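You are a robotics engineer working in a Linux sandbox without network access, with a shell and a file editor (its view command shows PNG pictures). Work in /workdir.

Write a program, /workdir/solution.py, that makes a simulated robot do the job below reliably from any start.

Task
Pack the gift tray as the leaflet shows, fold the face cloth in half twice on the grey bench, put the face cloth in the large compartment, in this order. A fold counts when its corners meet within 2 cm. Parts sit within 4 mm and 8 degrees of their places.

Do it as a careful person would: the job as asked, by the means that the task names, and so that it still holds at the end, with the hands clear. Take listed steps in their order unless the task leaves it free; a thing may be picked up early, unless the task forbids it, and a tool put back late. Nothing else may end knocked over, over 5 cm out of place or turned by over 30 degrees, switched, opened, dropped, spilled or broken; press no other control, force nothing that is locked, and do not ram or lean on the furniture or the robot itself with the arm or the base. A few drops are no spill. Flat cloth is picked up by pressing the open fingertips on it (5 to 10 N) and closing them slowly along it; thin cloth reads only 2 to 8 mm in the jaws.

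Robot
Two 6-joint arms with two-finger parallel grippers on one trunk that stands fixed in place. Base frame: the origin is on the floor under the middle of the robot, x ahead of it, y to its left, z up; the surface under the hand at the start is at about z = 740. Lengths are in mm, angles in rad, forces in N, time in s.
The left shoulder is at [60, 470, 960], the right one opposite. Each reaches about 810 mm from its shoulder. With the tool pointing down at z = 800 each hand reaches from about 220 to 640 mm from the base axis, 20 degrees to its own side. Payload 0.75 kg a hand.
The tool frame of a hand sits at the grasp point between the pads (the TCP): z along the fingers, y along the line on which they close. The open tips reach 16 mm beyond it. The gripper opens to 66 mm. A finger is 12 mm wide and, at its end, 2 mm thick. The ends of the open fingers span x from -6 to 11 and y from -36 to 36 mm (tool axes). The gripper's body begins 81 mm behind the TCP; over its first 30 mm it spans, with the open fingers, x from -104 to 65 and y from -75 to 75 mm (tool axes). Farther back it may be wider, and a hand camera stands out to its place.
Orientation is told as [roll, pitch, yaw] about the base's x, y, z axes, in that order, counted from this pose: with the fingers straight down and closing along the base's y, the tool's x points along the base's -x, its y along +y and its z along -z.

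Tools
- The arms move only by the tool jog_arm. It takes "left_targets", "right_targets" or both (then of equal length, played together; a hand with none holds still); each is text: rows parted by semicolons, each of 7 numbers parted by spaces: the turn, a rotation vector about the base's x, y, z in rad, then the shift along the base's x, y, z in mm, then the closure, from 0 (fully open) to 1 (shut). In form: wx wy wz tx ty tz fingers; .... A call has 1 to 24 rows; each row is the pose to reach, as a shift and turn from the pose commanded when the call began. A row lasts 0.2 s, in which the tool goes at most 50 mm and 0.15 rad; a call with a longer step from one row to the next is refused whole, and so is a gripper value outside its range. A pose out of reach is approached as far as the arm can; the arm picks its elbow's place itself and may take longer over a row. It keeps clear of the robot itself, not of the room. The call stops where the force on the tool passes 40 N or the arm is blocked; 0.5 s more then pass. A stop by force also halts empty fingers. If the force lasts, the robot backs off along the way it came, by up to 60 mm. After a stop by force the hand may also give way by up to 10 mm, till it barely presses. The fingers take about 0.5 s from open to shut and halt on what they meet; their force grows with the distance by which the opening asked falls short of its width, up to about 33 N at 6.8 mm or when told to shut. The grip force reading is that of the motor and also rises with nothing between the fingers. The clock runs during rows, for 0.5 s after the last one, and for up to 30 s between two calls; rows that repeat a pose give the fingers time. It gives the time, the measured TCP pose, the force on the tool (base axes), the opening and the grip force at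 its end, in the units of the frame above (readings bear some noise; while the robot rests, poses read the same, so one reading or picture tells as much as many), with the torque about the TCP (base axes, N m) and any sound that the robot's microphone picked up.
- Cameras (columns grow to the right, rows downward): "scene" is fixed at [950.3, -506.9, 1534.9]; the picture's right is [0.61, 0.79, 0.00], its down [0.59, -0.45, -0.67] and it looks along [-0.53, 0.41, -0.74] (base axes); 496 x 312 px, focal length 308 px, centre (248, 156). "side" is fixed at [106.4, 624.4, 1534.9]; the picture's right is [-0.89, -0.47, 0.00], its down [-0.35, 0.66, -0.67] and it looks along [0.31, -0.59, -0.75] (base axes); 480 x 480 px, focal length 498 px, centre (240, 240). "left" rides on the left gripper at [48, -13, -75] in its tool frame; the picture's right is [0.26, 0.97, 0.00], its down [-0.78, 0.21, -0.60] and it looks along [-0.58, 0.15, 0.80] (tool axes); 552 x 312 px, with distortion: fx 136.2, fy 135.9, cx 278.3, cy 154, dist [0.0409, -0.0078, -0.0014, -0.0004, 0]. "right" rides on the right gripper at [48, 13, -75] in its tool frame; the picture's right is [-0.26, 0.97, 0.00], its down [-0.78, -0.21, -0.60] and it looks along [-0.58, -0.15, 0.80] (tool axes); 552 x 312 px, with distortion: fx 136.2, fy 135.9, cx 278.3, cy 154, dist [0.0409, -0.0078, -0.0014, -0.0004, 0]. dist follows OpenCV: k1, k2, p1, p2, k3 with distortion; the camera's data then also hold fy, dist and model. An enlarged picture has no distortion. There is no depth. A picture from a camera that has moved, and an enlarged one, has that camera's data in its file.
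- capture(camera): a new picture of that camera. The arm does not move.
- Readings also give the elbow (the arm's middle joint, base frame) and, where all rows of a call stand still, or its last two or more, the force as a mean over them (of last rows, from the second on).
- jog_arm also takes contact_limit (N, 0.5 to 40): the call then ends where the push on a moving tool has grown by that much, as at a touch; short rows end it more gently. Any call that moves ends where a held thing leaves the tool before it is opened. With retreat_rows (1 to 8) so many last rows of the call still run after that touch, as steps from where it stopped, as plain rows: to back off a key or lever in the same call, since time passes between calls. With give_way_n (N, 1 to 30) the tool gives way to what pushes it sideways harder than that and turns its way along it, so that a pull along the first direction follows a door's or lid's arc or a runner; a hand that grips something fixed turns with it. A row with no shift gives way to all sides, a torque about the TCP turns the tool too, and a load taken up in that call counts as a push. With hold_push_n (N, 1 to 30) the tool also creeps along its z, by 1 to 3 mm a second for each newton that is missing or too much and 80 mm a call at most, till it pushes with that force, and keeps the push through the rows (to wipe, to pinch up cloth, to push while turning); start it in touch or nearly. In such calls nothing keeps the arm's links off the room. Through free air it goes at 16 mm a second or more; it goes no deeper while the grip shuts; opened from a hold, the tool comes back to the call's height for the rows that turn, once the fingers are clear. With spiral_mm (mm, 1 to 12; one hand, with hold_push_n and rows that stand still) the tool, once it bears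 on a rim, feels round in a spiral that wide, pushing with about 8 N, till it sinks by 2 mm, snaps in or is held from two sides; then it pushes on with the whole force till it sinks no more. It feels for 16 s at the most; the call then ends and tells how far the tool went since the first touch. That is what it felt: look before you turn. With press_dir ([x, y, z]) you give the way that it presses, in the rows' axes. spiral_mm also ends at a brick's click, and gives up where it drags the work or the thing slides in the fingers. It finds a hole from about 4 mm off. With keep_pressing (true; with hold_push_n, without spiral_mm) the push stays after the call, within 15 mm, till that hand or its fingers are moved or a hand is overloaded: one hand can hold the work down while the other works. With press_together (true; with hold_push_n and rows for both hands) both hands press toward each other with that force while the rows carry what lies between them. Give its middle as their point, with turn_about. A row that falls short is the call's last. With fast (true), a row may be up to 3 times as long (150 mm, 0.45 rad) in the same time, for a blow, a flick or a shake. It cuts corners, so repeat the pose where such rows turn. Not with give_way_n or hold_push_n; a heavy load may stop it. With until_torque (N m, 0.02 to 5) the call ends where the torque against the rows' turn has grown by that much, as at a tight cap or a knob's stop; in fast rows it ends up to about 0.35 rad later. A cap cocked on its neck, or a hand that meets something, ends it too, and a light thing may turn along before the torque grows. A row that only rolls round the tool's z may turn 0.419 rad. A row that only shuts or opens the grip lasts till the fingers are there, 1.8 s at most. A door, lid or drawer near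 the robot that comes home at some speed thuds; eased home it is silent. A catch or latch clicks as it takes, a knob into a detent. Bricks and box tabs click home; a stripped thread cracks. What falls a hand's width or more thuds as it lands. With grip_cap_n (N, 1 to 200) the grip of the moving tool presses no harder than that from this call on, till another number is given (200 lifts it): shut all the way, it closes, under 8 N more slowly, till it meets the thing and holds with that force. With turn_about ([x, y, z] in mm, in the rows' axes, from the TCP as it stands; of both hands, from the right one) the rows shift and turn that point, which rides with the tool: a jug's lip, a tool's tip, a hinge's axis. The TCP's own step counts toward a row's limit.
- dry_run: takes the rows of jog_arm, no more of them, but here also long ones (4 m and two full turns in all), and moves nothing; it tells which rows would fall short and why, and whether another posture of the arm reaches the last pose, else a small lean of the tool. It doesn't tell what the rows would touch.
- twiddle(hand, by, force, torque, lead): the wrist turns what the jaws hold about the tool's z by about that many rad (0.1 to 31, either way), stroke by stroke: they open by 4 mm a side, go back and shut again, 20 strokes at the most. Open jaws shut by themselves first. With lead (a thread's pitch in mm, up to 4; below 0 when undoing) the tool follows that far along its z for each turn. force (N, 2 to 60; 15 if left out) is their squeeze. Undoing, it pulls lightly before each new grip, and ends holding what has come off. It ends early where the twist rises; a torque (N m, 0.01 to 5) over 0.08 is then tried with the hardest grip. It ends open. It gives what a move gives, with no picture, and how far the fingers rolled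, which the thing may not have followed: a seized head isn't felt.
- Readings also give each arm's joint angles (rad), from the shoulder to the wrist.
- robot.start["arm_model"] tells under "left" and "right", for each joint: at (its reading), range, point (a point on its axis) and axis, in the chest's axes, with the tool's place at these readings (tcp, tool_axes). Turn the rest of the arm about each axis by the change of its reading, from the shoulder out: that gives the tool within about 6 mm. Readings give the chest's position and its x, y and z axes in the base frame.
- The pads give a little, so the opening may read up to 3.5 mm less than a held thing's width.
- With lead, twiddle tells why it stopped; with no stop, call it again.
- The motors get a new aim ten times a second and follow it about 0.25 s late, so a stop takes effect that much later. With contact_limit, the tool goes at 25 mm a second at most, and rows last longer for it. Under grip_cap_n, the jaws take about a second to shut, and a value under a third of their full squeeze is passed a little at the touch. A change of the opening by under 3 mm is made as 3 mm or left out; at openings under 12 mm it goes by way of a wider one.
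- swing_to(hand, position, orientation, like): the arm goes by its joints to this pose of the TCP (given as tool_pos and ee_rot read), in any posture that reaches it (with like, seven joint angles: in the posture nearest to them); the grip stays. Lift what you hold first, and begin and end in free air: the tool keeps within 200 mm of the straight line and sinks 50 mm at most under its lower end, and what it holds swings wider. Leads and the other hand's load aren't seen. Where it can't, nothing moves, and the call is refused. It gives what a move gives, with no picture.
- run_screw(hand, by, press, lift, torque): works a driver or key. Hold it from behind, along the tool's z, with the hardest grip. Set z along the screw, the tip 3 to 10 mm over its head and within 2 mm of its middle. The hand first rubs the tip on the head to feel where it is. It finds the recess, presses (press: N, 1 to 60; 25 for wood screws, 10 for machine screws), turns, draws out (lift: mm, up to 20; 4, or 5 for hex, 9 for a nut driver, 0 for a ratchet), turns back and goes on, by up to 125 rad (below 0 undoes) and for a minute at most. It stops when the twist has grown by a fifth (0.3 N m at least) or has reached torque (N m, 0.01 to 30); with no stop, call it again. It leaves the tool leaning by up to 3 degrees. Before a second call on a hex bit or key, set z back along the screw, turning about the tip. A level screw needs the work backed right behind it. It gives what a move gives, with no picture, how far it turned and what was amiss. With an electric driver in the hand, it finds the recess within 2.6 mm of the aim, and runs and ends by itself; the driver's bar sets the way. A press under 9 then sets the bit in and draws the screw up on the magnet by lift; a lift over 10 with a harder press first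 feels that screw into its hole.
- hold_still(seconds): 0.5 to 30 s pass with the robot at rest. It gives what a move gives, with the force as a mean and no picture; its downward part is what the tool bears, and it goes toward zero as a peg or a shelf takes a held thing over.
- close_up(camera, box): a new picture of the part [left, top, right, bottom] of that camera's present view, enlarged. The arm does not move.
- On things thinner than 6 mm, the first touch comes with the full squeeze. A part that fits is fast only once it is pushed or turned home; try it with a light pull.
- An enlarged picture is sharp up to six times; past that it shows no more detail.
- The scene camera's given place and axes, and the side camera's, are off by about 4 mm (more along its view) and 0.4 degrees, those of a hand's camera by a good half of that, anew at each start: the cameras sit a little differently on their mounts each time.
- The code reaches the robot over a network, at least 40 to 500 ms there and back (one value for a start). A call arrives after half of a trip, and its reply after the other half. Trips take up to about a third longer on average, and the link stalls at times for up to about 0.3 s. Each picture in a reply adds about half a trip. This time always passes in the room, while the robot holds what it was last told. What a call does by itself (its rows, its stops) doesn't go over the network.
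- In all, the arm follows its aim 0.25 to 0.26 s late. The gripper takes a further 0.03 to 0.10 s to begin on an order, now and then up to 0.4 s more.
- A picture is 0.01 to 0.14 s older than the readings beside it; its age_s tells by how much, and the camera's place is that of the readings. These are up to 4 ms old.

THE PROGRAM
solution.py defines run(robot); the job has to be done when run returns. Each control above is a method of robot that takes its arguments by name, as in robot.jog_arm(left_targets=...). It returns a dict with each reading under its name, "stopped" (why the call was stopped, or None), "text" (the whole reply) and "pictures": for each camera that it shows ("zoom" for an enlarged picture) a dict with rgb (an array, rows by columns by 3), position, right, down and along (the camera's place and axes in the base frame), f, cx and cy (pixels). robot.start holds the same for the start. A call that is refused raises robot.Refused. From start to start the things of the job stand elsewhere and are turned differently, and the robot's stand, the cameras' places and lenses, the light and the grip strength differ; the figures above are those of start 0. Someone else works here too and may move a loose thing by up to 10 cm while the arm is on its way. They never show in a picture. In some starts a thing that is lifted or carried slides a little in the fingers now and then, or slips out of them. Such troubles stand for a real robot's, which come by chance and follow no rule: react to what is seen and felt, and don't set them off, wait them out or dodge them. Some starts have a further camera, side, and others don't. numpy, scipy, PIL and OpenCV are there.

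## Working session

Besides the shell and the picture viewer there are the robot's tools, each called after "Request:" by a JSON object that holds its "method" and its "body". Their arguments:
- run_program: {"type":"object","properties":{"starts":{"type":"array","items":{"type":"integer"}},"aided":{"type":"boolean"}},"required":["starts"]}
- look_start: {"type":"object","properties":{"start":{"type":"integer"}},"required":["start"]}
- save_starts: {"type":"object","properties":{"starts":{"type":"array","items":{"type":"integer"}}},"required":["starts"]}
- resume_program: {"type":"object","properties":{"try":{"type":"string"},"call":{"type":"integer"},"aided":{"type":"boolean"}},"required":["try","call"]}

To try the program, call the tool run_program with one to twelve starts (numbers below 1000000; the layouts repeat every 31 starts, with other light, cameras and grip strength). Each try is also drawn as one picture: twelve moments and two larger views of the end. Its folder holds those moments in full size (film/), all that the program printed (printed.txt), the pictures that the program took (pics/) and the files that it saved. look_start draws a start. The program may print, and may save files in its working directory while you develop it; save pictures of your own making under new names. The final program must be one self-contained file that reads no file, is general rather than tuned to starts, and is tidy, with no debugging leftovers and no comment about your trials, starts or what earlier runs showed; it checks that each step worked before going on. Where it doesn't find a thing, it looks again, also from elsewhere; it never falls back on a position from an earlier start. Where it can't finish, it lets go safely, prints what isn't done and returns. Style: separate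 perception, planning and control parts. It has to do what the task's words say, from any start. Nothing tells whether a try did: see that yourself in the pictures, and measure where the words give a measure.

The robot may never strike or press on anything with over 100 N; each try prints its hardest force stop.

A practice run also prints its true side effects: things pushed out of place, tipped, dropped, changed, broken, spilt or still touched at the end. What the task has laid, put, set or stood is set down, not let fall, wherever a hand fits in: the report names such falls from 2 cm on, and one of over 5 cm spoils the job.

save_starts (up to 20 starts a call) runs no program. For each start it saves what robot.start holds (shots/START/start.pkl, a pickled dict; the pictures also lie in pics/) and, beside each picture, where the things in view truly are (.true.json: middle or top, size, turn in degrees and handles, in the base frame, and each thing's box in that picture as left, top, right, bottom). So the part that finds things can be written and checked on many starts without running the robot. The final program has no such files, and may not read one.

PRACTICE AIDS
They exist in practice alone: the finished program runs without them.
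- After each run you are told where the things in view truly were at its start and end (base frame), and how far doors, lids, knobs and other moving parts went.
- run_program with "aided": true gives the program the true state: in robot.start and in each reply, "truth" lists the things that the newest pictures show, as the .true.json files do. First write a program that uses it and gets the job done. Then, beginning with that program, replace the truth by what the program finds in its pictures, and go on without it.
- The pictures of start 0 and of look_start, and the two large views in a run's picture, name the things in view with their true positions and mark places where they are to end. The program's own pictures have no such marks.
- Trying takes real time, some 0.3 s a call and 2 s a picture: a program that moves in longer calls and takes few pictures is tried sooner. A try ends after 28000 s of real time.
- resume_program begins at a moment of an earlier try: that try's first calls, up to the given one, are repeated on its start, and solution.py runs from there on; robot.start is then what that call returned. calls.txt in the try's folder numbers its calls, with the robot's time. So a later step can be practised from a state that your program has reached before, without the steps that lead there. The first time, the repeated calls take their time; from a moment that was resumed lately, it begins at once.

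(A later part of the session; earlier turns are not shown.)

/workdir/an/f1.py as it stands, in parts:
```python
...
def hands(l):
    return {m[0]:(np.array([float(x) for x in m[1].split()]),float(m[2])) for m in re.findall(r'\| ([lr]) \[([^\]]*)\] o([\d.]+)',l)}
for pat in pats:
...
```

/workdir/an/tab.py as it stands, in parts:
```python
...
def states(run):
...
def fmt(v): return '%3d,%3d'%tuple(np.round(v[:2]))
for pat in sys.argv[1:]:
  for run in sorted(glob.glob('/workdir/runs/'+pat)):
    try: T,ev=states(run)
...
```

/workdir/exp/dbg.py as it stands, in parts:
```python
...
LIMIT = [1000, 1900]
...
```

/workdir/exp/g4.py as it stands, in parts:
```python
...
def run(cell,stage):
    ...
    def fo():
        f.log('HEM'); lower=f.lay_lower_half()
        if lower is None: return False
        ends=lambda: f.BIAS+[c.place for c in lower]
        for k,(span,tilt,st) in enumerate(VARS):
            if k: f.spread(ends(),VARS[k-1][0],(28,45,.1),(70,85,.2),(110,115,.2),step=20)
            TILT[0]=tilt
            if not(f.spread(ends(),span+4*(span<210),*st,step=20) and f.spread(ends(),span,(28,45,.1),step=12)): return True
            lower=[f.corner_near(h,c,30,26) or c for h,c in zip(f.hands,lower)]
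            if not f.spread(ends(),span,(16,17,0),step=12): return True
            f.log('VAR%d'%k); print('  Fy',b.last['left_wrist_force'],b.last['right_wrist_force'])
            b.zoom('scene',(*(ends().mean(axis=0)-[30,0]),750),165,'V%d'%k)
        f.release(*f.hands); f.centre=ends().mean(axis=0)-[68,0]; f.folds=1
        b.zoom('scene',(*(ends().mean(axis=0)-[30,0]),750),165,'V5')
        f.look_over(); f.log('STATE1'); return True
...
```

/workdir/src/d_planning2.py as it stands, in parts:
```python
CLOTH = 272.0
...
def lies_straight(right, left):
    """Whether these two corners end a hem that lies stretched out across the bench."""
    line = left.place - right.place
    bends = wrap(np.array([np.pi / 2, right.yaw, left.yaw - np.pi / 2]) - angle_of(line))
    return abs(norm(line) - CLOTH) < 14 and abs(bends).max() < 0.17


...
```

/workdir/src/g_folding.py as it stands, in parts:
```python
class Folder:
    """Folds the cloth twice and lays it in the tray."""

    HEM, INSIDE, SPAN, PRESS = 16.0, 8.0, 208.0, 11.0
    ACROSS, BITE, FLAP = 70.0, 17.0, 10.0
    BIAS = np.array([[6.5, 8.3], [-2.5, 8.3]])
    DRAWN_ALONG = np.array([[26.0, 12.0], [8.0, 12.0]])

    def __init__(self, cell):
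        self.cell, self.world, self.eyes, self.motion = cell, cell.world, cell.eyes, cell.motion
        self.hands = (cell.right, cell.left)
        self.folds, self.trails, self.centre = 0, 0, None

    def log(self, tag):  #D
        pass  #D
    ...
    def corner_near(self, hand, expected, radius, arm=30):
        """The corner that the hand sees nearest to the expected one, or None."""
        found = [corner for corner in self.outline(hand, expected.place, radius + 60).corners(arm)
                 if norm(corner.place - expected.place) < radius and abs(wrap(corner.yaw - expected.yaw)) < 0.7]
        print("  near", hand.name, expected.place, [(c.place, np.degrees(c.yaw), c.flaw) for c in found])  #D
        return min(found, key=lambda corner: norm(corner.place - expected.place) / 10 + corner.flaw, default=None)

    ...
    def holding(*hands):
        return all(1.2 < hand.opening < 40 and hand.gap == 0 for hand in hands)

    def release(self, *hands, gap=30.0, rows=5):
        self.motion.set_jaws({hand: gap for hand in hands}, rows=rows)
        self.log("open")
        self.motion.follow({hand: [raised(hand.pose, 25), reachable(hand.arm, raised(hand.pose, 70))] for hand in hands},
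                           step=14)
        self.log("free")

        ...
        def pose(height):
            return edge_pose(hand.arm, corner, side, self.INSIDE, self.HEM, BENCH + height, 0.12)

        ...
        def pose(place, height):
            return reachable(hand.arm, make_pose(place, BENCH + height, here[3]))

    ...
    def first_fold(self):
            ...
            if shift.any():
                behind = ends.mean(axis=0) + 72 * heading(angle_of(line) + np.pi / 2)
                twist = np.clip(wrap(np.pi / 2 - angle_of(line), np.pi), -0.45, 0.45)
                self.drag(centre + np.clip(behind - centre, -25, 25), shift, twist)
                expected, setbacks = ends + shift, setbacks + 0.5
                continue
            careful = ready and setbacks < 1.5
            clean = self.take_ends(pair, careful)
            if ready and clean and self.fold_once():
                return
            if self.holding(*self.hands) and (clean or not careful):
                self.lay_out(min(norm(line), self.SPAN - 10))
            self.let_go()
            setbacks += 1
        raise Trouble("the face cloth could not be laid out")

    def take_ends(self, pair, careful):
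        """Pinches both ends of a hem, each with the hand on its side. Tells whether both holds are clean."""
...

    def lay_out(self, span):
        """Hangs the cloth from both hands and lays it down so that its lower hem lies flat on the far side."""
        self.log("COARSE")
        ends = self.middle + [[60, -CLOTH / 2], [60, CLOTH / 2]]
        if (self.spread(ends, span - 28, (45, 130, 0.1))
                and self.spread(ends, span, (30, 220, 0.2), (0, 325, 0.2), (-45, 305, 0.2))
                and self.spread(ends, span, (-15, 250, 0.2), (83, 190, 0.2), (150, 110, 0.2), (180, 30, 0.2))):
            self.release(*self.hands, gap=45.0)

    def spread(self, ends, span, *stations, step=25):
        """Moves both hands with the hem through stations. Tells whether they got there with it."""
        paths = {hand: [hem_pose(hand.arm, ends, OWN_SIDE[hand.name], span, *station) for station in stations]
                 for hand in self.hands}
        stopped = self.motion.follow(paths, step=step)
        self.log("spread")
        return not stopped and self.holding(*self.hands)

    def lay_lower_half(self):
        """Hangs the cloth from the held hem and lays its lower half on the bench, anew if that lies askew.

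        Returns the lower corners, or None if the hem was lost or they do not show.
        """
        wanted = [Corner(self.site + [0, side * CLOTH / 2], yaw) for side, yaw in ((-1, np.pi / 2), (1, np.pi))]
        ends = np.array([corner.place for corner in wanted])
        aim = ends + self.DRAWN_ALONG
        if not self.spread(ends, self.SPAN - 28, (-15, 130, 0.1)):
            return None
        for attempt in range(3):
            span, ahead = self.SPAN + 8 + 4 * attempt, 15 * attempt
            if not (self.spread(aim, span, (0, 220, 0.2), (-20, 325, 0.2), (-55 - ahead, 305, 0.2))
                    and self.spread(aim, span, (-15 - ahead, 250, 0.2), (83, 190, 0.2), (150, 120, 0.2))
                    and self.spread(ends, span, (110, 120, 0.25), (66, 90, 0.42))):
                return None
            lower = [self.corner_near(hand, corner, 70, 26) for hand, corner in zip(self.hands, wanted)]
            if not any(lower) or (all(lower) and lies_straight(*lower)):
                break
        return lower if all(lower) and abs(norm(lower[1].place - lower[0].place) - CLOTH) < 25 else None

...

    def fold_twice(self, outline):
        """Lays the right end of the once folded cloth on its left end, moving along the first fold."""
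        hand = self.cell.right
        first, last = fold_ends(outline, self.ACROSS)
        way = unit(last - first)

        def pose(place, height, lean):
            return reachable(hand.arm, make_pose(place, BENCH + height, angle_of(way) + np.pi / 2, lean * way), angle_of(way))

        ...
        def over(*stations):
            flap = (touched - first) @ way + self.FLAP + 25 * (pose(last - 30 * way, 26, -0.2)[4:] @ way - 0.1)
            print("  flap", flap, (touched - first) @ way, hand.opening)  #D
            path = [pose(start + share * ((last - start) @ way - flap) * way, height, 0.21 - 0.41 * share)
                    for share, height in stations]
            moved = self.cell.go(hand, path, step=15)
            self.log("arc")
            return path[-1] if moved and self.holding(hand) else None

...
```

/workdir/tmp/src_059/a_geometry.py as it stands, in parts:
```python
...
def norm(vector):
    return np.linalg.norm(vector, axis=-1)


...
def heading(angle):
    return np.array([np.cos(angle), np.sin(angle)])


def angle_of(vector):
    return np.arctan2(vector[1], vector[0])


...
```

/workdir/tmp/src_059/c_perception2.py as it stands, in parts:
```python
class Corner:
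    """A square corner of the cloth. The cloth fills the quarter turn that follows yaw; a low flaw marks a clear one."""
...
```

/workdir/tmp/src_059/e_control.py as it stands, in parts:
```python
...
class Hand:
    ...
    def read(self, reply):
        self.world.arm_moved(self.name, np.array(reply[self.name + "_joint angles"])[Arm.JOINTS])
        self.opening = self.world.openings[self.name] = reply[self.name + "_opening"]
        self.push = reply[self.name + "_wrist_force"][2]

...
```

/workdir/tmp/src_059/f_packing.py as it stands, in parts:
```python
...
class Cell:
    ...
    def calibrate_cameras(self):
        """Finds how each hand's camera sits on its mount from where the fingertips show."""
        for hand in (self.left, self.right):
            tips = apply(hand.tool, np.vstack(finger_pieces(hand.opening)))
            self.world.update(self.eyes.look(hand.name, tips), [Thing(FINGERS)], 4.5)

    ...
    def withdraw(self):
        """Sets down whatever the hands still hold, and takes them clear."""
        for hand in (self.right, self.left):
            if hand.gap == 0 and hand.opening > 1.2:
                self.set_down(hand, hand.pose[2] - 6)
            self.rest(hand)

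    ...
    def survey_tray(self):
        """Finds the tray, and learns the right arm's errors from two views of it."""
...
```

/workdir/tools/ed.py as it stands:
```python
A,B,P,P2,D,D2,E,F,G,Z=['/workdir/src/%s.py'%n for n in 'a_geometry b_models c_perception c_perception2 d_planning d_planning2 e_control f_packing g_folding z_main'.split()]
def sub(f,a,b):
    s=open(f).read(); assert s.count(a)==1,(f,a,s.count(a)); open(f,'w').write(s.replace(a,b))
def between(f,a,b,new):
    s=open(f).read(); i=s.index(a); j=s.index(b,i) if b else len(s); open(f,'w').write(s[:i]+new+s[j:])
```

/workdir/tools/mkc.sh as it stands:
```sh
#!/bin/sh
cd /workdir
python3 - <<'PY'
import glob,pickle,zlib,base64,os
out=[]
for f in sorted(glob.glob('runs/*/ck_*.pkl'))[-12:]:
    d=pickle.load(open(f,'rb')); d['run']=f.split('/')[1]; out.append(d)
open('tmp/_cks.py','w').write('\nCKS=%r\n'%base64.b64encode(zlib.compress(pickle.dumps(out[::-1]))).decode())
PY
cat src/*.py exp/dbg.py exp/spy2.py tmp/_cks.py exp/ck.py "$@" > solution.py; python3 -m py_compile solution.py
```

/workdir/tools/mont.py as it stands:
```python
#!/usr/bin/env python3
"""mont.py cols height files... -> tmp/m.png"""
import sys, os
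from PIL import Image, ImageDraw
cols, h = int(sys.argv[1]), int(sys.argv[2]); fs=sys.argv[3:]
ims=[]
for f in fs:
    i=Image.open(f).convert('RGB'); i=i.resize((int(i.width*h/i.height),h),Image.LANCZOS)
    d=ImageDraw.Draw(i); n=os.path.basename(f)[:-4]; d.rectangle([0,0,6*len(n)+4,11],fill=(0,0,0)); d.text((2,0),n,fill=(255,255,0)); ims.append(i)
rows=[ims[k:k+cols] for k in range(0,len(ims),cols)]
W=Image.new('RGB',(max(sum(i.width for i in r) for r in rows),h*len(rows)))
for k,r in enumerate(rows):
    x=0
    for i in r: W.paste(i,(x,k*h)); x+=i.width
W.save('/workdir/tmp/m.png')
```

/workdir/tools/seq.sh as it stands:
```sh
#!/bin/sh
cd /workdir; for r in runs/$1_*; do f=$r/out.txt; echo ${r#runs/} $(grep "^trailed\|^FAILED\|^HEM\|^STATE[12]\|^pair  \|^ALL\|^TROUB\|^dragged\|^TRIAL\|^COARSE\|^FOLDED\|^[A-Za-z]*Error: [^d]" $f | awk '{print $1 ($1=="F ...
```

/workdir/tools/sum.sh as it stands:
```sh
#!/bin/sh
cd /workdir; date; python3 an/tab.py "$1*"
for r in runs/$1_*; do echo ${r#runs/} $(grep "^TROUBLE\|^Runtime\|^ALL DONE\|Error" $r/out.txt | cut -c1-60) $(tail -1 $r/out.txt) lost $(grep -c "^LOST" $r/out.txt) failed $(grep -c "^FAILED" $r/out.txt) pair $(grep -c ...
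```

Request:
{"method": "run_program", "body": {"starts": [157,158,162,175,184,188,189,193,206,215,190,555], "aided": true}}

```text
start 157: the program ran to its end; ended at 143 s after 93 calls; force stops 0; side effects: none; picture: runs/062_start157/film.png
truly, at the start (base frame, mm): soap dish middle [332.0, 244.0, 749.0], turned 38.0 degrees; slatted rack middle [315.0, 426.0, 751.0], turned 102.0 degrees; guest soap middle [497.0, 172.0, 751.0], turned -167.0 degrees; tea light middle [480.0, 304.0, 752.0], turned 33.0 degrees; tea light middle [517.0, 377.0, 752.0], turned 45.0 degrees; face cloth middle [439.0, -68.0, 761.0], its own corners [[454.0, 7.0, 746.0], [382.0, -65.0, 743.0], [433.0, -209.0, 743.0], [532.0, -2.0, 744.0]], 34% lying open; grey bench top [632.0, -52.0, 740.0], turned -90.0 degrees; large compartment top [477.0, -352.0, 744.0], turned -90.0 degrees; gift tray middle [427.0, -352.0, 754.0], turned -90.0 degrees
truly, at the end (base frame, mm): soap dish middle [332.0, 244.0, 749.0], turned 38.0 degrees; slatted rack middle [315.0, 426.0, 751.0], turned 102.0 degrees; guest soap middle [497.0, 172.0, 751.0], turned -167.0 degrees; tea light middle [480.0, 304.0, 752.0], turned 33.0 degrees; tea light middle [517.0, 377.0, 752.0], turned 45.0 degrees; face cloth middle [338.0, -43.0, 746.0], its own corners [[416.0, 88.0, 744.0], [387.0, -188.0, 743.0], [398.0, -177.0, 752.0], [406.0, 95.0, 756.0]], 51% lying open; grey bench top [632.0, -52.0, 740.0], turned -90.0 degrees; large compartment top [477.0, -352.0, 744.0], turned -90.0 degrees; gift tray middle [427.0, -352.0, 754.0], turned -90.0 degrees

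start 158: the program ran to its end; ended at 145 s after 94 calls; force stops 0; side effects: none; picture: runs/062_start158/film.png
truly, at the start (base frame, mm): soap dish middle [609.0, 413.0, 749.0], turned 108.0 degrees; slatted rack middle [307.0, 568.0, 751.0], turned 120.0 degrees; guest soap middle [356.0, 379.0, 751.0], turned 60.0 degrees; tea light middle [525.0, 274.0, 752.0], turned 15.0 degrees; tea light middle [358.0, 228.0, 752.0], turned -143.0 degrees; face cloth middle [471.0, 20.0, 760.0], its own corners [[496.0, 93.0, 747.0], [416.0, 32.0, 743.0], [442.0, -121.0, 743.0], [564.0, 78.0, 745.0]], 34% lying open; grey bench top [632.0, 48.0, 740.0], turned -90.0 degrees; large compartment top [477.0, -252.0, 744.0], turned -90.0 degrees; gift tray middle [427.0, -252.0, 754.0], turned -90.0 degrees
truly, at the end (base frame, mm): soap dish middle [609.0, 413.0, 749.0], turned 108.0 degrees; slatted rack middle [307.0, 568.0, 751.0], turned 120.0 degrees; guest soap middle [356.0, 379.0, 751.0], turned 60.0 degrees; tea light middle [525.0, 274.0, 752.0], turned 15.0 degrees; tea light middle [358.0, 228.0, 752.0], turned -143.0 degrees; face cloth middle [353.0, 55.0, 746.0], its own corners [[410.0, 196.0, 743.0], [422.0, -78.0, 743.0], [433.0, -72.0, 746.0], [407.0, 199.0, 756.0]], 51% lying open; grey bench top [632.0, 48.0, 740.0], turned -90.0 degrees; large compartment top [477.0, -252.0, 744.0], turned -90.0 degrees; gift tray middle [427.0, -252.0, 754.0], turned -90.0 degrees

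start 162: the program ran to its end; ended at 126 s after 85 calls; force stops 0; side effects: none; picture: runs/062_start162/film.png
truly, at the start (base frame, mm): soap dish middle [301.0, 182.0, 749.0], turned -129.0 degrees; slatted rack middle [510.0, 253.0, 751.0], turned -116.0 degrees; guest soap middle [309.0, 349.0, 751.0], turned 35.0 degrees; tea light middle [375.0, 482.0, 752.0], turned 18.0 degrees; tea light middle [411.0, 281.0, 752.0], turned -50.0 degrees; face cloth middle [445.0, 33.0, 761.0], its own corners [[448.0, 116.0, 746.0], [391.0, 28.0, 743.0], [464.0, -108.0, 743.0], [519.0, 110.0, 745.0]], 34% lying open; grey bench top [632.0, -2.0, 740.0], turned -90.0 degrees; large compartment top [477.0, -302.0, 744.0], turned -90.0 degrees; gift tray middle [427.0, -302.0, 754.0], turned -90.0 degrees
truly, at the end (base frame, mm): soap dish middle [301.0, 182.0, 749.0], turned -129.0 degrees; slatted rack middle [510.0, 253.0, 751.0], turned -116.0 degrees; guest soap middle [309.0, 349.0, 751.0], turned 35.0 degrees; tea light middle [375.0, 482.0, 752.0], turned 18.0 degrees; tea light middle [411.0, 281.0, 752.0], turned -50.0 degrees; face cloth middle [371.0, 19.0, 747.0], its own corners [[429.0, 158.0, 743.0], [438.0, -117.0, 743.0], [447.0, -107.0, 749.0], [427.0, 163.0, 756.0]], 51% lying open; grey bench top [632.0, -2.0, 740.0], turned -90.0 degrees; large compartment top [477.0, -302.0, 744.0], turned -90.0 degrees; gift tray middle [427.0, -302.0, 754.0], turned -90.0 degrees

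start 175: the program ran to its end; ended at 121 s after 84 calls; force stops 0; side effects: none; picture: runs/062_start175/film.png
truly, at the start (base frame, mm): soap dish middle [435.0, 368.0, 749.0], turned -65.0 degrees; slatted rack middle [316.0, 386.0, 751.0], turned 32.0 degrees; guest soap middle [438.0, 120.0, 751.0], turned -105.0 degrees; tea light middle [308.0, 168.0, 752.0], turned 154.0 degrees; tea light middle [447.0, 236.0, 752.0], turned 174.0 degrees; face cloth middle [401.0, -76.0, 761.0], its own corners [[419.0, -2.0, 747.0], [347.0, -74.0, 743.0], [394.0, -218.0, 743.0], [488.0, -11.0, 745.0]], 33% lying open; grey bench top [632.0, -102.0, 740.0], turned -90.0 degrees; large compartment top [477.0, -402.0, 744.0], turned -90.0 degrees
truly, at the end (base frame, mm): soap dish middle [435.0, 368.0, 749.0], turned -65.0 degrees; slatted rack middle [316.0, 386.0, 751.0], turned 32.0 degrees; guest soap middle [438.0, 120.0, 751.0], turned -105.0 degrees; tea light middle [308.0, 168.0, 752.0], turned 154.0 degrees; tea light middle [447.0, 236.0, 752.0], turned 174.0 degrees; face cloth middle [318.0, -47.0, 746.0], its own corners [[377.0, 92.0, 744.0], [391.0, -183.0, 743.0], [397.0, -169.0, 753.0], [369.0, 99.0, 754.0]], 51% lying open; grey bench top [632.0, -102.0, 740.0], turned -90.0 degrees; large compartment top [477.0, -402.0, 744.0], turned -90.0 degrees

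start 184: the program ran to its end; ended at 137 s after 91 calls; force stops 1, the hardest at 40 N; side effects: none; picture: runs/062_start184/film.png
truly, at the start (base frame, mm): soap dish middle [429.0, 263.0, 749.0], turned -88.0 degrees; slatted rack middle [488.0, 420.0, 751.0], turned 103.0 degrees; guest soap middle [501.0, 71.0, 751.0], turned 35.0 degrees; tea light middle [310.0, 187.0, 752.0], turned 70.0 degrees; tea light middle [532.0, 263.0, 752.0], turned -94.0 degrees; face cloth middle [491.0, -111.0, 761.0], its own corners [[506.0, -35.0, 747.0], [435.0, -110.0, 743.0], [487.0, -253.0, 743.0], [569.0, -44.0, 746.0]], 34% lying open; grey bench top [632.0, -102.0, 740.0], turned -90.0 degrees; large compartment top [477.0, -402.0, 744.0], turned -90.0 degrees; gift tray middle [427.0, -402.0, 754.0], turned -90.0 degrees
truly, at the end (base frame, mm): soap dish middle [429.0, 263.0, 749.0], turned -88.0 degrees; slatted rack middle [488.0, 420.0, 751.0], turned 103.0 degrees; guest soap middle [498.0, 98.0, 751.0], turned 20.0 degrees; tea light middle [310.0, 187.0, 752.0], turned 70.0 degrees; tea light middle [532.0, 263.0, 752.0], turned -94.0 degrees; face cloth middle [370.0, -50.0, 747.0], its own corners [[447.0, 84.0, 744.0], [433.0, -191.0, 743.0], [436.0, -169.0, 756.0], [436.0, 81.0, 758.0]], 51% lying open; grey bench top [632.0, -102.0, 740.0], turned -90.0 degrees; large compartment top [477.0, -402.0, 744.0], turned -90.0 degrees; gift leaflet middle [720.0, -220.0, 873.0], turned -85.0 degrees; gift tray middle [427.0, -402.0, 754.0], turned -90.0 degrees

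start 188: the program ran to its end; ended at 133 s after 86 calls; force stops 0; side effects: face cloth is still touched; picture: runs/062_start188/film.png
truly, at the start (base frame, mm): soap dish middle [332.0, 244.0, 749.0], turned 38.0 degrees; slatted rack middle [315.0, 426.0, 751.0], turned 102.0 degrees; guest soap middle [497.0, 172.0, 751.0], turned -167.0 degrees; tea light middle [480.0, 304.0, 752.0], turned 33.0 degrees; tea light middle [517.0, 377.0, 752.0], turned 45.0 degrees; face cloth middle [439.0, -68.0, 761.0], its own corners [[454.0, 7.0, 746.0], [382.0, -65.0, 743.0], [433.0, -209.0, 743.0], [532.0, -2.0, 744.0]], 34% lying open; grey bench top [632.0, -52.0, 740.0], turned -90.0 degrees; large compartment top [477.0, -352.0, 744.0], turned -90.0 degrees; gift tray middle [427.0, -352.0, 754.0], turned -90.0 degrees
truly, at the end (base frame, mm): soap dish middle [332.0, 244.0, 749.0], turned 38.0 degrees; slatted rack middle [315.0, 426.0, 751.0], turned 102.0 degrees; guest soap middle [497.0, 172.0, 751.0], turned -167.0 degrees; tea light middle [480.0, 304.0, 752.0], turned 33.0 degrees; tea light middle [517.0, 377.0, 752.0], turned 45.0 degrees; face cloth middle [334.0, -42.0, 748.0], its own corners [[391.0, 97.0, 743.0], [402.0, -180.0, 743.0], [401.0, -153.0, 767.0], [384.0, 83.0, 756.0]], 50% lying open; grey bench top [632.0, -52.0, 740.0], turned -90.0 degrees; large compartment top [477.0, -352.0, 744.0], turned -90.0 degrees; gift tray middle [427.0, -352.0, 754.0], turned -90.0 degrees; gift leaflet middle [836.0, -98.0, 873.0], turned -80.0 degrees

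start 189: the program ran to its end; ended at 156 s after 90 calls; force stops 0; side effects: face cloth is still touched; picture: runs/062_start189/film.png
truly, at the start (base frame, mm): soap dish middle [610.0, 412.0, 749.0], turned 108.0 degrees; slatted rack middle [307.0, 568.0, 751.0], turned 120.0 degrees; guest soap middle [357.0, 379.0, 751.0], turned 60.0 degrees; tea light middle [526.0, 274.0, 752.0], turned 15.0 degrees; tea light middle [358.0, 228.0, 752.0], turned -143.0 degrees; face cloth middle [471.0, 20.0, 760.0], its own corners [[496.0, 93.0, 747.0], [416.0, 32.0, 743.0], [442.0, -121.0, 743.0], [564.0, 77.0, 745.0]], 34% lying open; grey bench top [632.0, 48.0, 740.0], turned -90.0 degrees; large compartment top [477.0, -252.0, 744.0], turned -90.0 degrees; gift tray middle [427.0, -252.0, 754.0], turned -90.0 degrees
truly, at the end (base frame, mm): soap dish middle [610.0, 412.0, 749.0], turned 108.0 degrees; slatted rack middle [307.0, 568.0, 751.0], turned 120.0 degrees; guest soap middle [357.0, 379.0, 751.0], turned 60.0 degrees; tea light middle [526.0, 274.0, 752.0], turned 15.0 degrees; tea light middle [358.0, 228.0, 752.0], turned -143.0 degrees; face cloth middle [340.0, 52.0, 747.0], its own corners [[405.0, 189.0, 744.0], [407.0, -85.0, 743.0], [402.0, -61.0, 772.0], [397.0, 184.0, 772.0]], 51% lying open; grey bench top [632.0, 48.0, 740.0], turned -90.0 degrees; large compartment top [477.0, -252.0, 744.0], turned -90.0 degrees; gift tray middle [427.0, -252.0, 754.0], turned -90.0 degrees; gift leaflet middle [838.0, -62.0, 873.0], turned -86.0 degrees

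start 193: the program ran to its end; ended at 119 s after 75 calls; force stops 0; side effects: none; picture: runs/062_start193/film.png
truly, at the start (base frame, mm): soap dish middle [301.0, 182.0, 749.0], turned -129.0 degrees; slatted rack middle [510.0, 252.0, 751.0], turned -116.0 degrees; guest soap middle [309.0, 349.0, 751.0], turned 35.0 degrees; tea light middle [376.0, 482.0, 752.0], turned 18.0 degrees; tea light middle [411.0, 281.0, 752.0], turned -50.0 degrees; face cloth middle [445.0, 32.0, 761.0], its own corners [[448.0, 115.0, 746.0], [391.0, 28.0, 743.0], [464.0, -109.0, 743.0], [519.0, 110.0, 745.0]], 34% lying open; grey bench top [632.0, -2.0, 740.0], turned -90.0 degrees; large compartment top [477.0, -302.0, 744.0], turned -90.0 degrees; gift tray middle [427.0, -302.0, 754.0], turned -90.0 degrees; gift leaflet middle [763.0, 128.0, 873.0], turned -100.0 degrees
truly, at the end (base frame, mm): soap dish middle [301.0, 182.0, 749.0], turned -129.0 degrees; slatted rack middle [510.0, 252.0, 751.0], turned -116.0 degrees; guest soap middle [309.0, 349.0, 751.0], turned 35.0 degrees; tea light middle [376.0, 482.0, 752.0], turned 18.0 degrees; tea light middle [411.0, 281.0, 752.0], turned -50.0 degrees; face cloth middle [368.0, 12.0, 747.0], its own corners [[436.0, 148.0, 743.0], [427.0, -127.0, 743.0], [434.0, -112.0, 762.0], [428.0, 155.0, 756.0]], 51% lying open; grey bench top [632.0, -2.0, 740.0], turned -90.0 degrees; large compartment top [477.0, -302.0, 744.0], turned -90.0 degrees; gift tray middle [427.0, -302.0, 754.0], turned -90.0 degrees

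start 206: the program ran to its end; ended at 137 s after 88 calls; force stops 0; side effects: none; picture: runs/062_start206/film.png
truly, at the start (base frame, mm): soap dish middle [435.0, 368.0, 749.0], turned -65.0 degrees; slatted rack middle [316.0, 386.0, 751.0], turned 32.0 degrees; guest soap middle [438.0, 120.0, 751.0], turned -105.0 degrees; tea light middle [308.0, 168.0, 752.0], turned 154.0 degrees; tea light middle [447.0, 236.0, 752.0], turned 174.0 degrees; face cloth middle [401.0, -76.0, 761.0], its own corners [[419.0, -2.0, 747.0], [347.0, -74.0, 743.0], [394.0, -218.0, 743.0], [488.0, -11.0, 745.0]], 33% lying open; grey bench top [632.0, -102.0, 740.0], turned -90.0 degrees; large compartment top [477.0, -402.0, 744.0], turned -90.0 degrees; gift tray middle [427.0, -402.0, 754.0], turned -90.0 degrees; gift leaflet middle [749.0, -124.0, 873.0], turned -73.0 degrees
truly, at the end (base frame, mm): soap dish middle [435.0, 368.0, 749.0], turned -65.0 degrees; slatted rack middle [316.0, 386.0, 751.0], turned 32.0 degrees; guest soap middle [438.0, 120.0, 751.0], turned -105.0 degrees; tea light middle [308.0, 168.0, 752.0], turned 154.0 degrees; tea light middle [447.0, 236.0, 752.0], turned 174.0 degrees; face cloth middle [343.0, -36.0, 746.0], its own corners [[401.0, 103.0, 744.0], [417.0, -170.0, 743.0], [425.0, -161.0, 752.0], [395.0, 108.0, 756.0]], 51% lying open; grey bench top [632.0, -102.0, 740.0], turned -90.0 degrees; large compartment top [477.0, -402.0, 744.0], turned -90.0 degrees; gift leaflet middle [749.0, -124.0, 873.0], turned -73.0 degrees

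start 215: the program ran to its end; ended at 185 s after 103 calls; force stops 0; side effects: face cloth is still touched; picture: runs/062_start215/film.png
truly, at the start (base frame, mm): soap dish middle [429.0, 263.0, 749.0], turned -88.0 degrees; slatted rack middle [488.0, 420.0, 751.0], turned 103.0 degrees; guest soap middle [501.0, 71.0, 751.0], turned 35.0 degrees; tea light middle [310.0, 187.0, 752.0], turned 70.0 degrees; tea light middle [532.0, 263.0, 752.0], turned -94.0 degrees; face cloth middle [491.0, -111.0, 761.0], its own corners [[506.0, -35.0, 747.0], [435.0, -110.0, 743.0], [487.0, -253.0, 743.0], [569.0, -44.0, 746.0]], 34% lying open; grey bench top [632.0, -102.0, 740.0], turned -90.0 degrees; large compartment top [477.0, -402.0, 744.0], turned -90.0 degrees
truly, at the end (base frame, mm): soap dish middle [429.0, 263.0, 749.0], turned -88.0 degrees; slatted rack middle [488.0, 420.0, 751.0], turned 103.0 degrees; guest soap middle [522.0, 68.0, 751.0], turned 36.0 degrees; tea light middle [310.0, 187.0, 752.0], turned 70.0 degrees; tea light middle [532.0, 263.0, 752.0], turned -94.0 degrees; face cloth middle [359.0, 20.0, 755.0], its own corners [[363.0, 92.0, 743.0], [279.0, 23.0, 743.0], [388.0, -114.0, 756.0], [491.0, 51.0, 753.0]], 42% lying open; grey bench top [632.0, -102.0, 740.0], turned -90.0 degrees; large compartment top [477.0, -402.0, 744.0], turned -90.0 degrees; gift tray middle [427.0, -402.0, 754.0], turned -90.0 degrees; gift leaflet middle [720.0, -220.0, 873.0], turned -85.0 degrees

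start 190: the program ran to its end; ended at 149 s after 89 calls; force stops 0; side effects: face cloth is still touched; picture: runs/062_start190/film.png
truly, at the start (base frame, mm): soap dish middle [391.0, 277.0, 749.0], turned -69.0 degrees; slatted rack middle [366.0, 428.0, 751.0], turned 73.0 degrees; guest soap middle [474.0, 166.0, 751.0], turned -1.0 degrees; tea light middle [379.0, 128.0, 752.0], turned -151.0 degrees; tea light middle [475.0, 435.0, 752.0], turned -123.0 degrees; face cloth middle [416.0, -56.0, 762.0], its own corners [[454.0, 12.0, 744.0], [368.0, -36.0, 743.0], [374.0, -193.0, 743.0], [519.0, -22.0, 744.0]], 33% lying open; grey bench top [632.0, -52.0, 740.0], turned -90.0 degrees; large compartment top [477.0, -352.0, 744.0], turned -90.0 degrees; gift tray middle [427.0, -352.0, 754.0], turned -90.0 degrees
truly, at the end (base frame, mm): soap dish middle [391.0, 277.0, 749.0], turned -69.0 degrees; slatted rack middle [366.0, 428.0, 751.0], turned 73.0 degrees; guest soap middle [474.0, 166.0, 751.0], turned -1.0 degrees; tea light middle [379.0, 128.0, 752.0], turned -151.0 degrees; tea light middle [475.0, 435.0, 752.0], turned -123.0 degrees; face cloth middle [339.0, -52.0, 748.0], its own corners [[414.0, 84.0, 745.0], [398.0, -192.0, 743.0], [397.0, -161.0, 766.0], [409.0, 69.0, 766.0]], 52% lying open; grey bench top [632.0, -52.0, 740.0], turned -90.0 degrees; large compartment top [477.0, -352.0, 744.0], turned -90.0 degrees; gift tray middle [427.0, -352.0, 754.0], turned -90.0 degrees; gift leaflet middle [737.0, 68.0, 873.0], turned -73.0 degrees

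start 555: the program ran to its end; ended at 128 s after 93 calls; force stops 0; side effects: none; picture: runs/062_start555/film.png
truly, at the start (base frame, mm): soap dish middle [350.0, 416.0, 749.0], turned -36.0 degrees; slatted rack middle [595.0, 252.0, 751.0], turned 94.0 degrees; guest soap middle [621.0, 146.0, 751.0], turned 174.0 degrees; tea light middle [572.0, 433.0, 752.0], turned 105.0 degrees; tea light middle [495.0, 340.0, 752.0], turned -143.0 degrees; face cloth middle [459.0, -34.0, 762.0], its own corners [[485.0, 39.0, 745.0], [405.0, -25.0, 743.0], [437.0, -174.0, 743.0], [555.0, 20.0, 744.0]], 33% lying open; grey bench top [682.0, -52.0, 740.0], turned -90.0 degrees; large compartment top [527.0, -352.0, 744.0], turned -90.0 degrees; gift tray middle [477.0, -352.0, 754.0], turned -90.0 degrees
truly, at the end (base frame, mm): soap dish middle [350.0, 416.0, 749.0], turned -36.0 degrees; slatted rack middle [595.0, 252.0, 751.0], turned 94.0 degrees; guest soap middle [621.0, 146.0, 751.0], turned 174.0 degrees; tea light middle [572.0, 433.0, 752.0], turned 105.0 degrees; tea light middle [495.0, 340.0, 752.0], turned -143.0 degrees; face cloth middle [406.0, -48.0, 746.0], its own corners [[480.0, 84.0, 744.0], [460.0, -191.0, 743.0], [468.0, -180.0, 754.0], [474.0, 92.0, 753.0]], 53% lying open; grey bench top [682.0, -52.0, 740.0], turned -90.0 degrees; large compartment top [527.0, -352.0, 744.0], turned -90.0 degrees; gift tray middle [477.0, -352.0, 754.0], turned -90.0 degrees
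```

```bash
cd /workdir; cat > an/var.py <<'EOF'
import sys,glob,re,numpy as np
sys.argv,pats=sys.argv[:1],sys.argv[1:]
exec(open('an/tab.py').read())
def hands(l):
    return {m[0]:(np.array([float(x) for x in m[1].split()]),float(m[2])) for m in re.findall(r'\| ([lr]) \[([^\]]*)\] o([\d.]+)',l)}
for run in sorted(glob.glob('/workdir/runs/'+pats[0])):
    T,ev=states(run); txt=run[-3:]
    for tag,n,l in ev:
        if tag.startswith('VAR') or tag=='STATE1':
            C=T[n][0]; L=np.argsort(C[:,1]); r=L[:2][np.argsort(C[L[:2],2])]; l_=L[2:][np.argsort(C[L[2:],2])]; a,d,b,c=l_[0],l_[1],r[0],r[1]; R=T[n][1]
            if tag=='STATE1': txt+=' || L %s R %s hem %d'%(fmt(C[d]-C[a]),fmt(C[c]-C[b]),np.linalg.norm((C[d]-C[c])[:2]))
            else:
                H=hands(l); txt+=' | span %3d cor %3d o%.1f %.1f z %2d %2d Fy %3d %3d'%(np.linalg.norm((H['l'][0]-H['r'][0])[:2]),np.linalg.norm((C[d]-C[c])[:2]),H['l'][1],H['r'][1],C[d,2]-H['l'][0][2],C[c,2]-H['r'][0][2],R['left_wrist_force'][1],R['right_wrist_force'][1])
    o=open(run+'/out.txt').read(); i=o.find('HEM ')
    print(txt,re.findall(r'STOP.{70}|Error.{20}',o[i:])[:2] if i>0 else 'no hem')
EOF
python3 an/var.py '062*'; tools/seq.sh 062; python3 tools/mont.py 6 250 runs/062_start{157,158,162,175,184,206}/z*_V[012].png
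```

```text
157 | span 208 cor 212 o3.4 3.1 z  7 10 Fy   6  -5 | span 221 cor 226 o3.4 3.1 z  7  9 Fy   6  -5 | span 232 cor 237 o3.4 3.1 z  8 10 Fy   3  -3 || L -10,  7 R  11, 11 hem 272 []
158 | span 207 cor 215 o3.6 3.6 z 17  2 Fy   3  -7 | span 221 cor 229 o3.6 3.6 z 18  2 Fy   3  -7 | span 232 cor 239 o3.6 3.6 z 18  2 Fy   1  -5 || L  -3,  3 R  11,  6 hem 272 []
162 | span 207 cor 220 o2.7 3.6 z 18  0 Fy   5  -6 | span 220 cor 234 o2.7 3.6 z 19  0 Fy   3  -7 | span 228 cor 241 o2.8 3.7 z 19  0 Fy  -2   0 || L  -2,  5 R   9, 10 hem 270 []
175 | span 208 cor 217 o2.3 2.7 z 17  5 Fy   6  -5 | span 219 cor 228 o2.3 2.7 z 17  5 Fy   5  -5 || L  -8,  7 R   6, 14 hem 269 []
184 | span 209 cor 209 o2.2 3.3 z  7  6 Fy   8  -5 | span 222 cor 223 o2.2 3.3 z  7  7 Fy   7  -3 | span 232 cor 233 o2.2 3.3 z  7  6 Fy   7  -3 || L -11, -3 R   3, 22 hem 250 []
188 | span 206 cor 214 o3.9 4.7 z -2  8 Fy   6  -5 | span 221 cor 226 o3.9 4.7 z -2  9 Fy   5  -5 | span 229 cor 236 o3.9 5.0 z -2  8 Fy   1  -2 []
189 | span 209 cor 214 o2.8 3.2 z 19  6 Fy   4  -7 | span 221 cor 226 o2.8 3.2 z 20  6 Fy   3  -7 []
190 | span 207 cor 205 o2.4 2.8 z  9  8 Fy   6  -4 | span 221 cor 218 o2.4 2.8 z  9  7 Fy   5  -5 | span 232 cor 230 o2.4 2.8 z 10  7 Fy   7  -4 []
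193 | span 207 cor 220 o3.1 2.8 z 16  9 Fy   4  -7 | span 220 cor 232 o3.1 2.8 z 17  8 Fy   4  -5 | span 231 cor 243 o3.1 2.8 z 16  8 Fy   3  -5 || L  -8,  7 R   7, 15 hem 267 []
206 | span 208 cor 216 o3.9 3.9 z 13  2 Fy   5  -5 | span 219 cor 226 o3.9 3.9 z 13  0 Fy   5  -5 || L  -6,  5 R   8,  9 hem 270 []
215 no hem
555 | span 208 cor 210 o2.6 3.1 z 14  7 Fy   7  -3 | span 219 cor 222 o2.6 3.1 z 14  8 Fy   7  -3 | span 232 cor 235 o2.6 3.1 z 15  8 Fy   5  -3 || L  -6,  8 R   8, 11 hem 272 []
062_start157 .d.H
062_start158 .d.H
062_start162 .H
062_start175 .d.H
062_start184 .d.H
062_start188 .d.H
062_start189 .d.H
062_start190 .d.H
062_start193 .H
062_start206 .d.H
062_start215 .d.d.ff.
062_start555 .d.H
```

View /workdir/tmp/m.png

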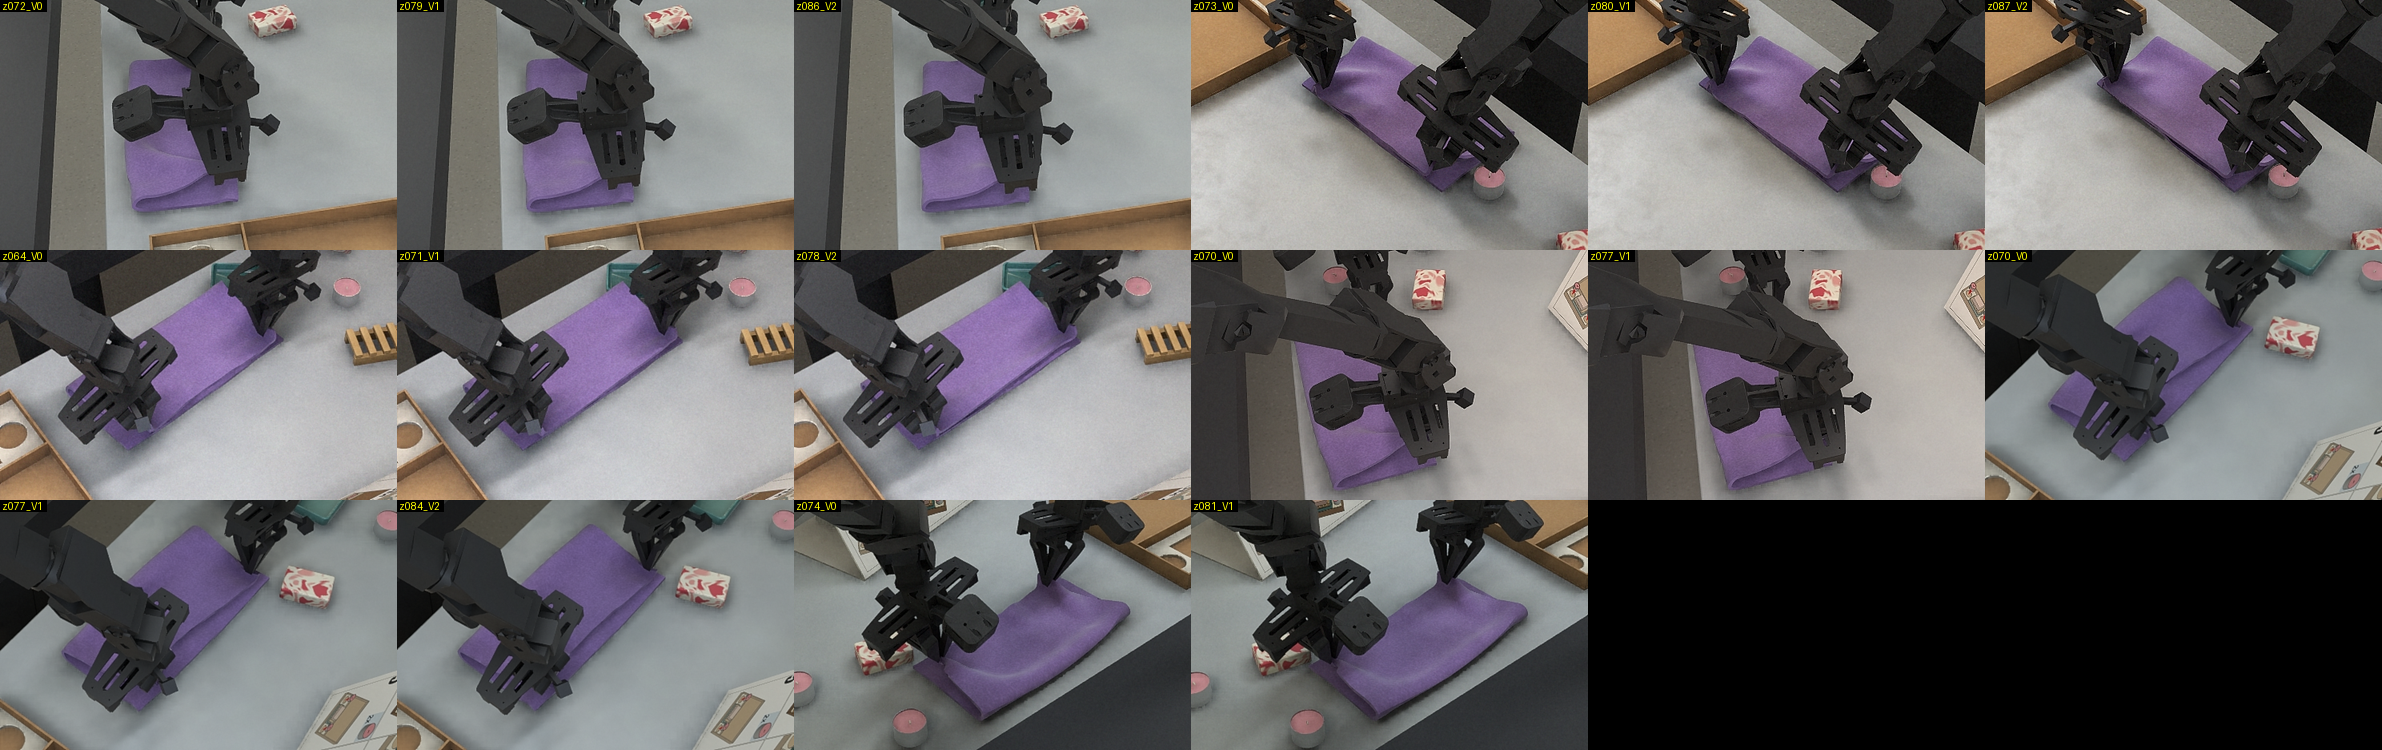

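```bash
cd /workdir; cat > tmp/e.py <<'EOF'
from ed import *
sub(E,'''        self.push = reply[self.name + "_wrist_force"][2]''','''        _, self.side_pull, self.push = reply[self.name + "_wrist_force"]''')
sub(G,'HEM, INSIDE, SPAN, PRESS = 16.0, 8.0, 208.0, 11.0','HEM, INSIDE, PRESS = 16.0, 8.0, 11.0')
sub(G,'ACROSS, BITE, FLAP = 70.0, 17.0, 10.0','ACROSS, BITE, FLAP, DRIFT = 70.0, 17.0, 10.0, 5.0')
sub(G,'''            if ready and clean and self.fold_once():
                return
            if self.holding(*self.hands) and (clean or not careful):
                self.lay_out(min(norm(line), self.SPAN - 10))
''','''            if self.holding(*self.hands) and (clean or not careful):
                span = self.taut_span(np.clip(norm(line) - 30, 160, 212))
                if span and ready and clean and self.fold_once(max(span, 226)):
                    return
                if self.holding(*self.hands):
                    self.lay_out(span or 170)
''')
between(G,'    def lay_out(','    def spread(','''    def hem_ends(self, middle):
        return middle + np.array([[0, -CLOTH / 2], [0, CLOTH / 2]])

    def taut_span(self, least):
        """Lifts the held hem and parts the hands until it pulls. Returns that span, or None if the hem is lost."""
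        (right, left), ends, pulls = self.hands, self.hem_ends(self.site), []
        if not self.spread(ends, least - 24, (-15, 130, 0.1), (-26, 220, 0.2)):
            return None
        for span in np.arange(least, 256, 7):
            if not self.spread(ends, span, (-26, 220, 0.2)):
                return None
            pulls.append(right.side_pull - left.side_pull)
            if pulls[-1] > min(pulls) + 6:
                break
        print("  taut", span, np.round(pulls, 1))  #D
        return span - 4

    def lay_out(self, span):
        """Hangs the cloth from both hands and lays it down so that its lower hem lies flat on the far side."""
        self.log("COARSE")
        ends = self.hem_ends(self.middle + [60, 0])
        if (self.spread(ends, span - 8, (35, 220, 0.2), (0, 325, 0.2), (-45, 305, 0.2))
                and self.spread(ends, span - 8, (-15, 250, 0.2), (83, 190, 0.2), (150, 110, 0.2), (180, 30, 0.2))):
            self.release(*self.hands, gap=45.0)

''')
between(G,'    def lay_lower_half(','    def fold_twice(','''    def lay_lower_half(self, span):
        """Hangs the cloth from the held hem and lays its lower half on the bench, anew if that lies askew.

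        Returns the lower corners, or None if the hem was lost or they do not show.
        """
        ends = self.hem_ends(self.site)
        wanted, aim = [Corner(ends[0], np.pi / 2), Corner(ends[1], np.pi)], ends + self.DRAWN_ALONG
        for ahead in (0, 15, 30):
            if not (self.spread(aim, span - 4, (0, 220, 0.2), (-20, 325, 0.2), (-55 - ahead, 305, 0.2))
                    and self.spread(aim, span - 4, (-15 - ahead, 250, 0.2), (83, 190, 0.2), (150, 120, 0.2))
                    and self.spread(ends, span - 4, (110, 120, 0.25), (66, 90, 0.42))):
                return None
            lower = [self.corner_near(hand, corner, 70, 26) for hand, corner in zip(self.hands, wanted)]
            if not any(lower) or (all(lower) and lies_straight(*lower)):
                break
        return lower if all(lower) and abs(norm(lower[1].place - lower[0].place) - CLOTH) < 25 else None

    def fold_once(self, span):
        """Lays the held hem on the opposite one, swung a little to the left.

        The inner layer has the shorter way round the next fold, and would otherwise stand out after it.
        """
        self.log("HEM")
        lower = self.lay_lower_half(span)
        if lower is None:
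            return False

        def ends():
            return self.BIAS + [corner.place for corner in lower]

        if not (self.spread(ends(), span, (150, 100, 0.2), (100, 100, 0.2), (70, 80, 0.2), step=20)
                and self.spread(ends(), span, (self.HEM + 12, 45, 0.1), step=12)):
            return False
        lower = [self.corner_near(hand, corner, 30, 26) or corner for hand, corner in zip(self.hands, lower)]
        if not self.spread(ends(), span, (self.HEM, 17, 0.0), step=12):
            return False
        self.release(*self.hands)
        self.centre = np.mean(ends(), axis=0) - [CLOTH / 4, 0]
        return True

''')
sub(G,'''            path = [pose(start + share * ((last - start) @ way - flap) * way, height, 0.21 - 0.41 * share)
                    for share, height in stations]''','''            course = ((last - start) @ way - flap) * way + self.DRIFT * heading(angle_of(way) + np.pi / 2)
            path = [pose(start + share * course, height, 0.21 - 0.41 * share) for share, height in stations]''')
sub(G,'BIAS = np.array([[6.5, 8.3], [-2.5, 8.3]])','BIAS = np.array([[5.0, 8.3], [-3.5, 8.3]])')
EOF
PYTHONPATH=tools python3 tmp/e.py; grep -n "SPAN" src/*.py
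cat > exp/g5.py <<'EOF'
LIMIT[:]=[260,620]
@staged
def run(cell,stage):
    f=Folder(cell); L,R=cell.left,cell.right
    try:
        cell.calibrate_cameras(); cell.survey_tray(); f.run(); print('ALL DONE')
    except Trouble as t: print('TROUBLE',t)
    cell.withdraw(); f.log('END')
EOF
tools/mkc.sh exp/g5.py; python3 -c "
print([217+l for l in (2,3,4,6,11,15,28,7,20)],[248+l for l in (2,11,15)])"
```

```text
[219, 220, 221, 223, 228, 232, 245, 224, 237] [250, 259, 263]
```

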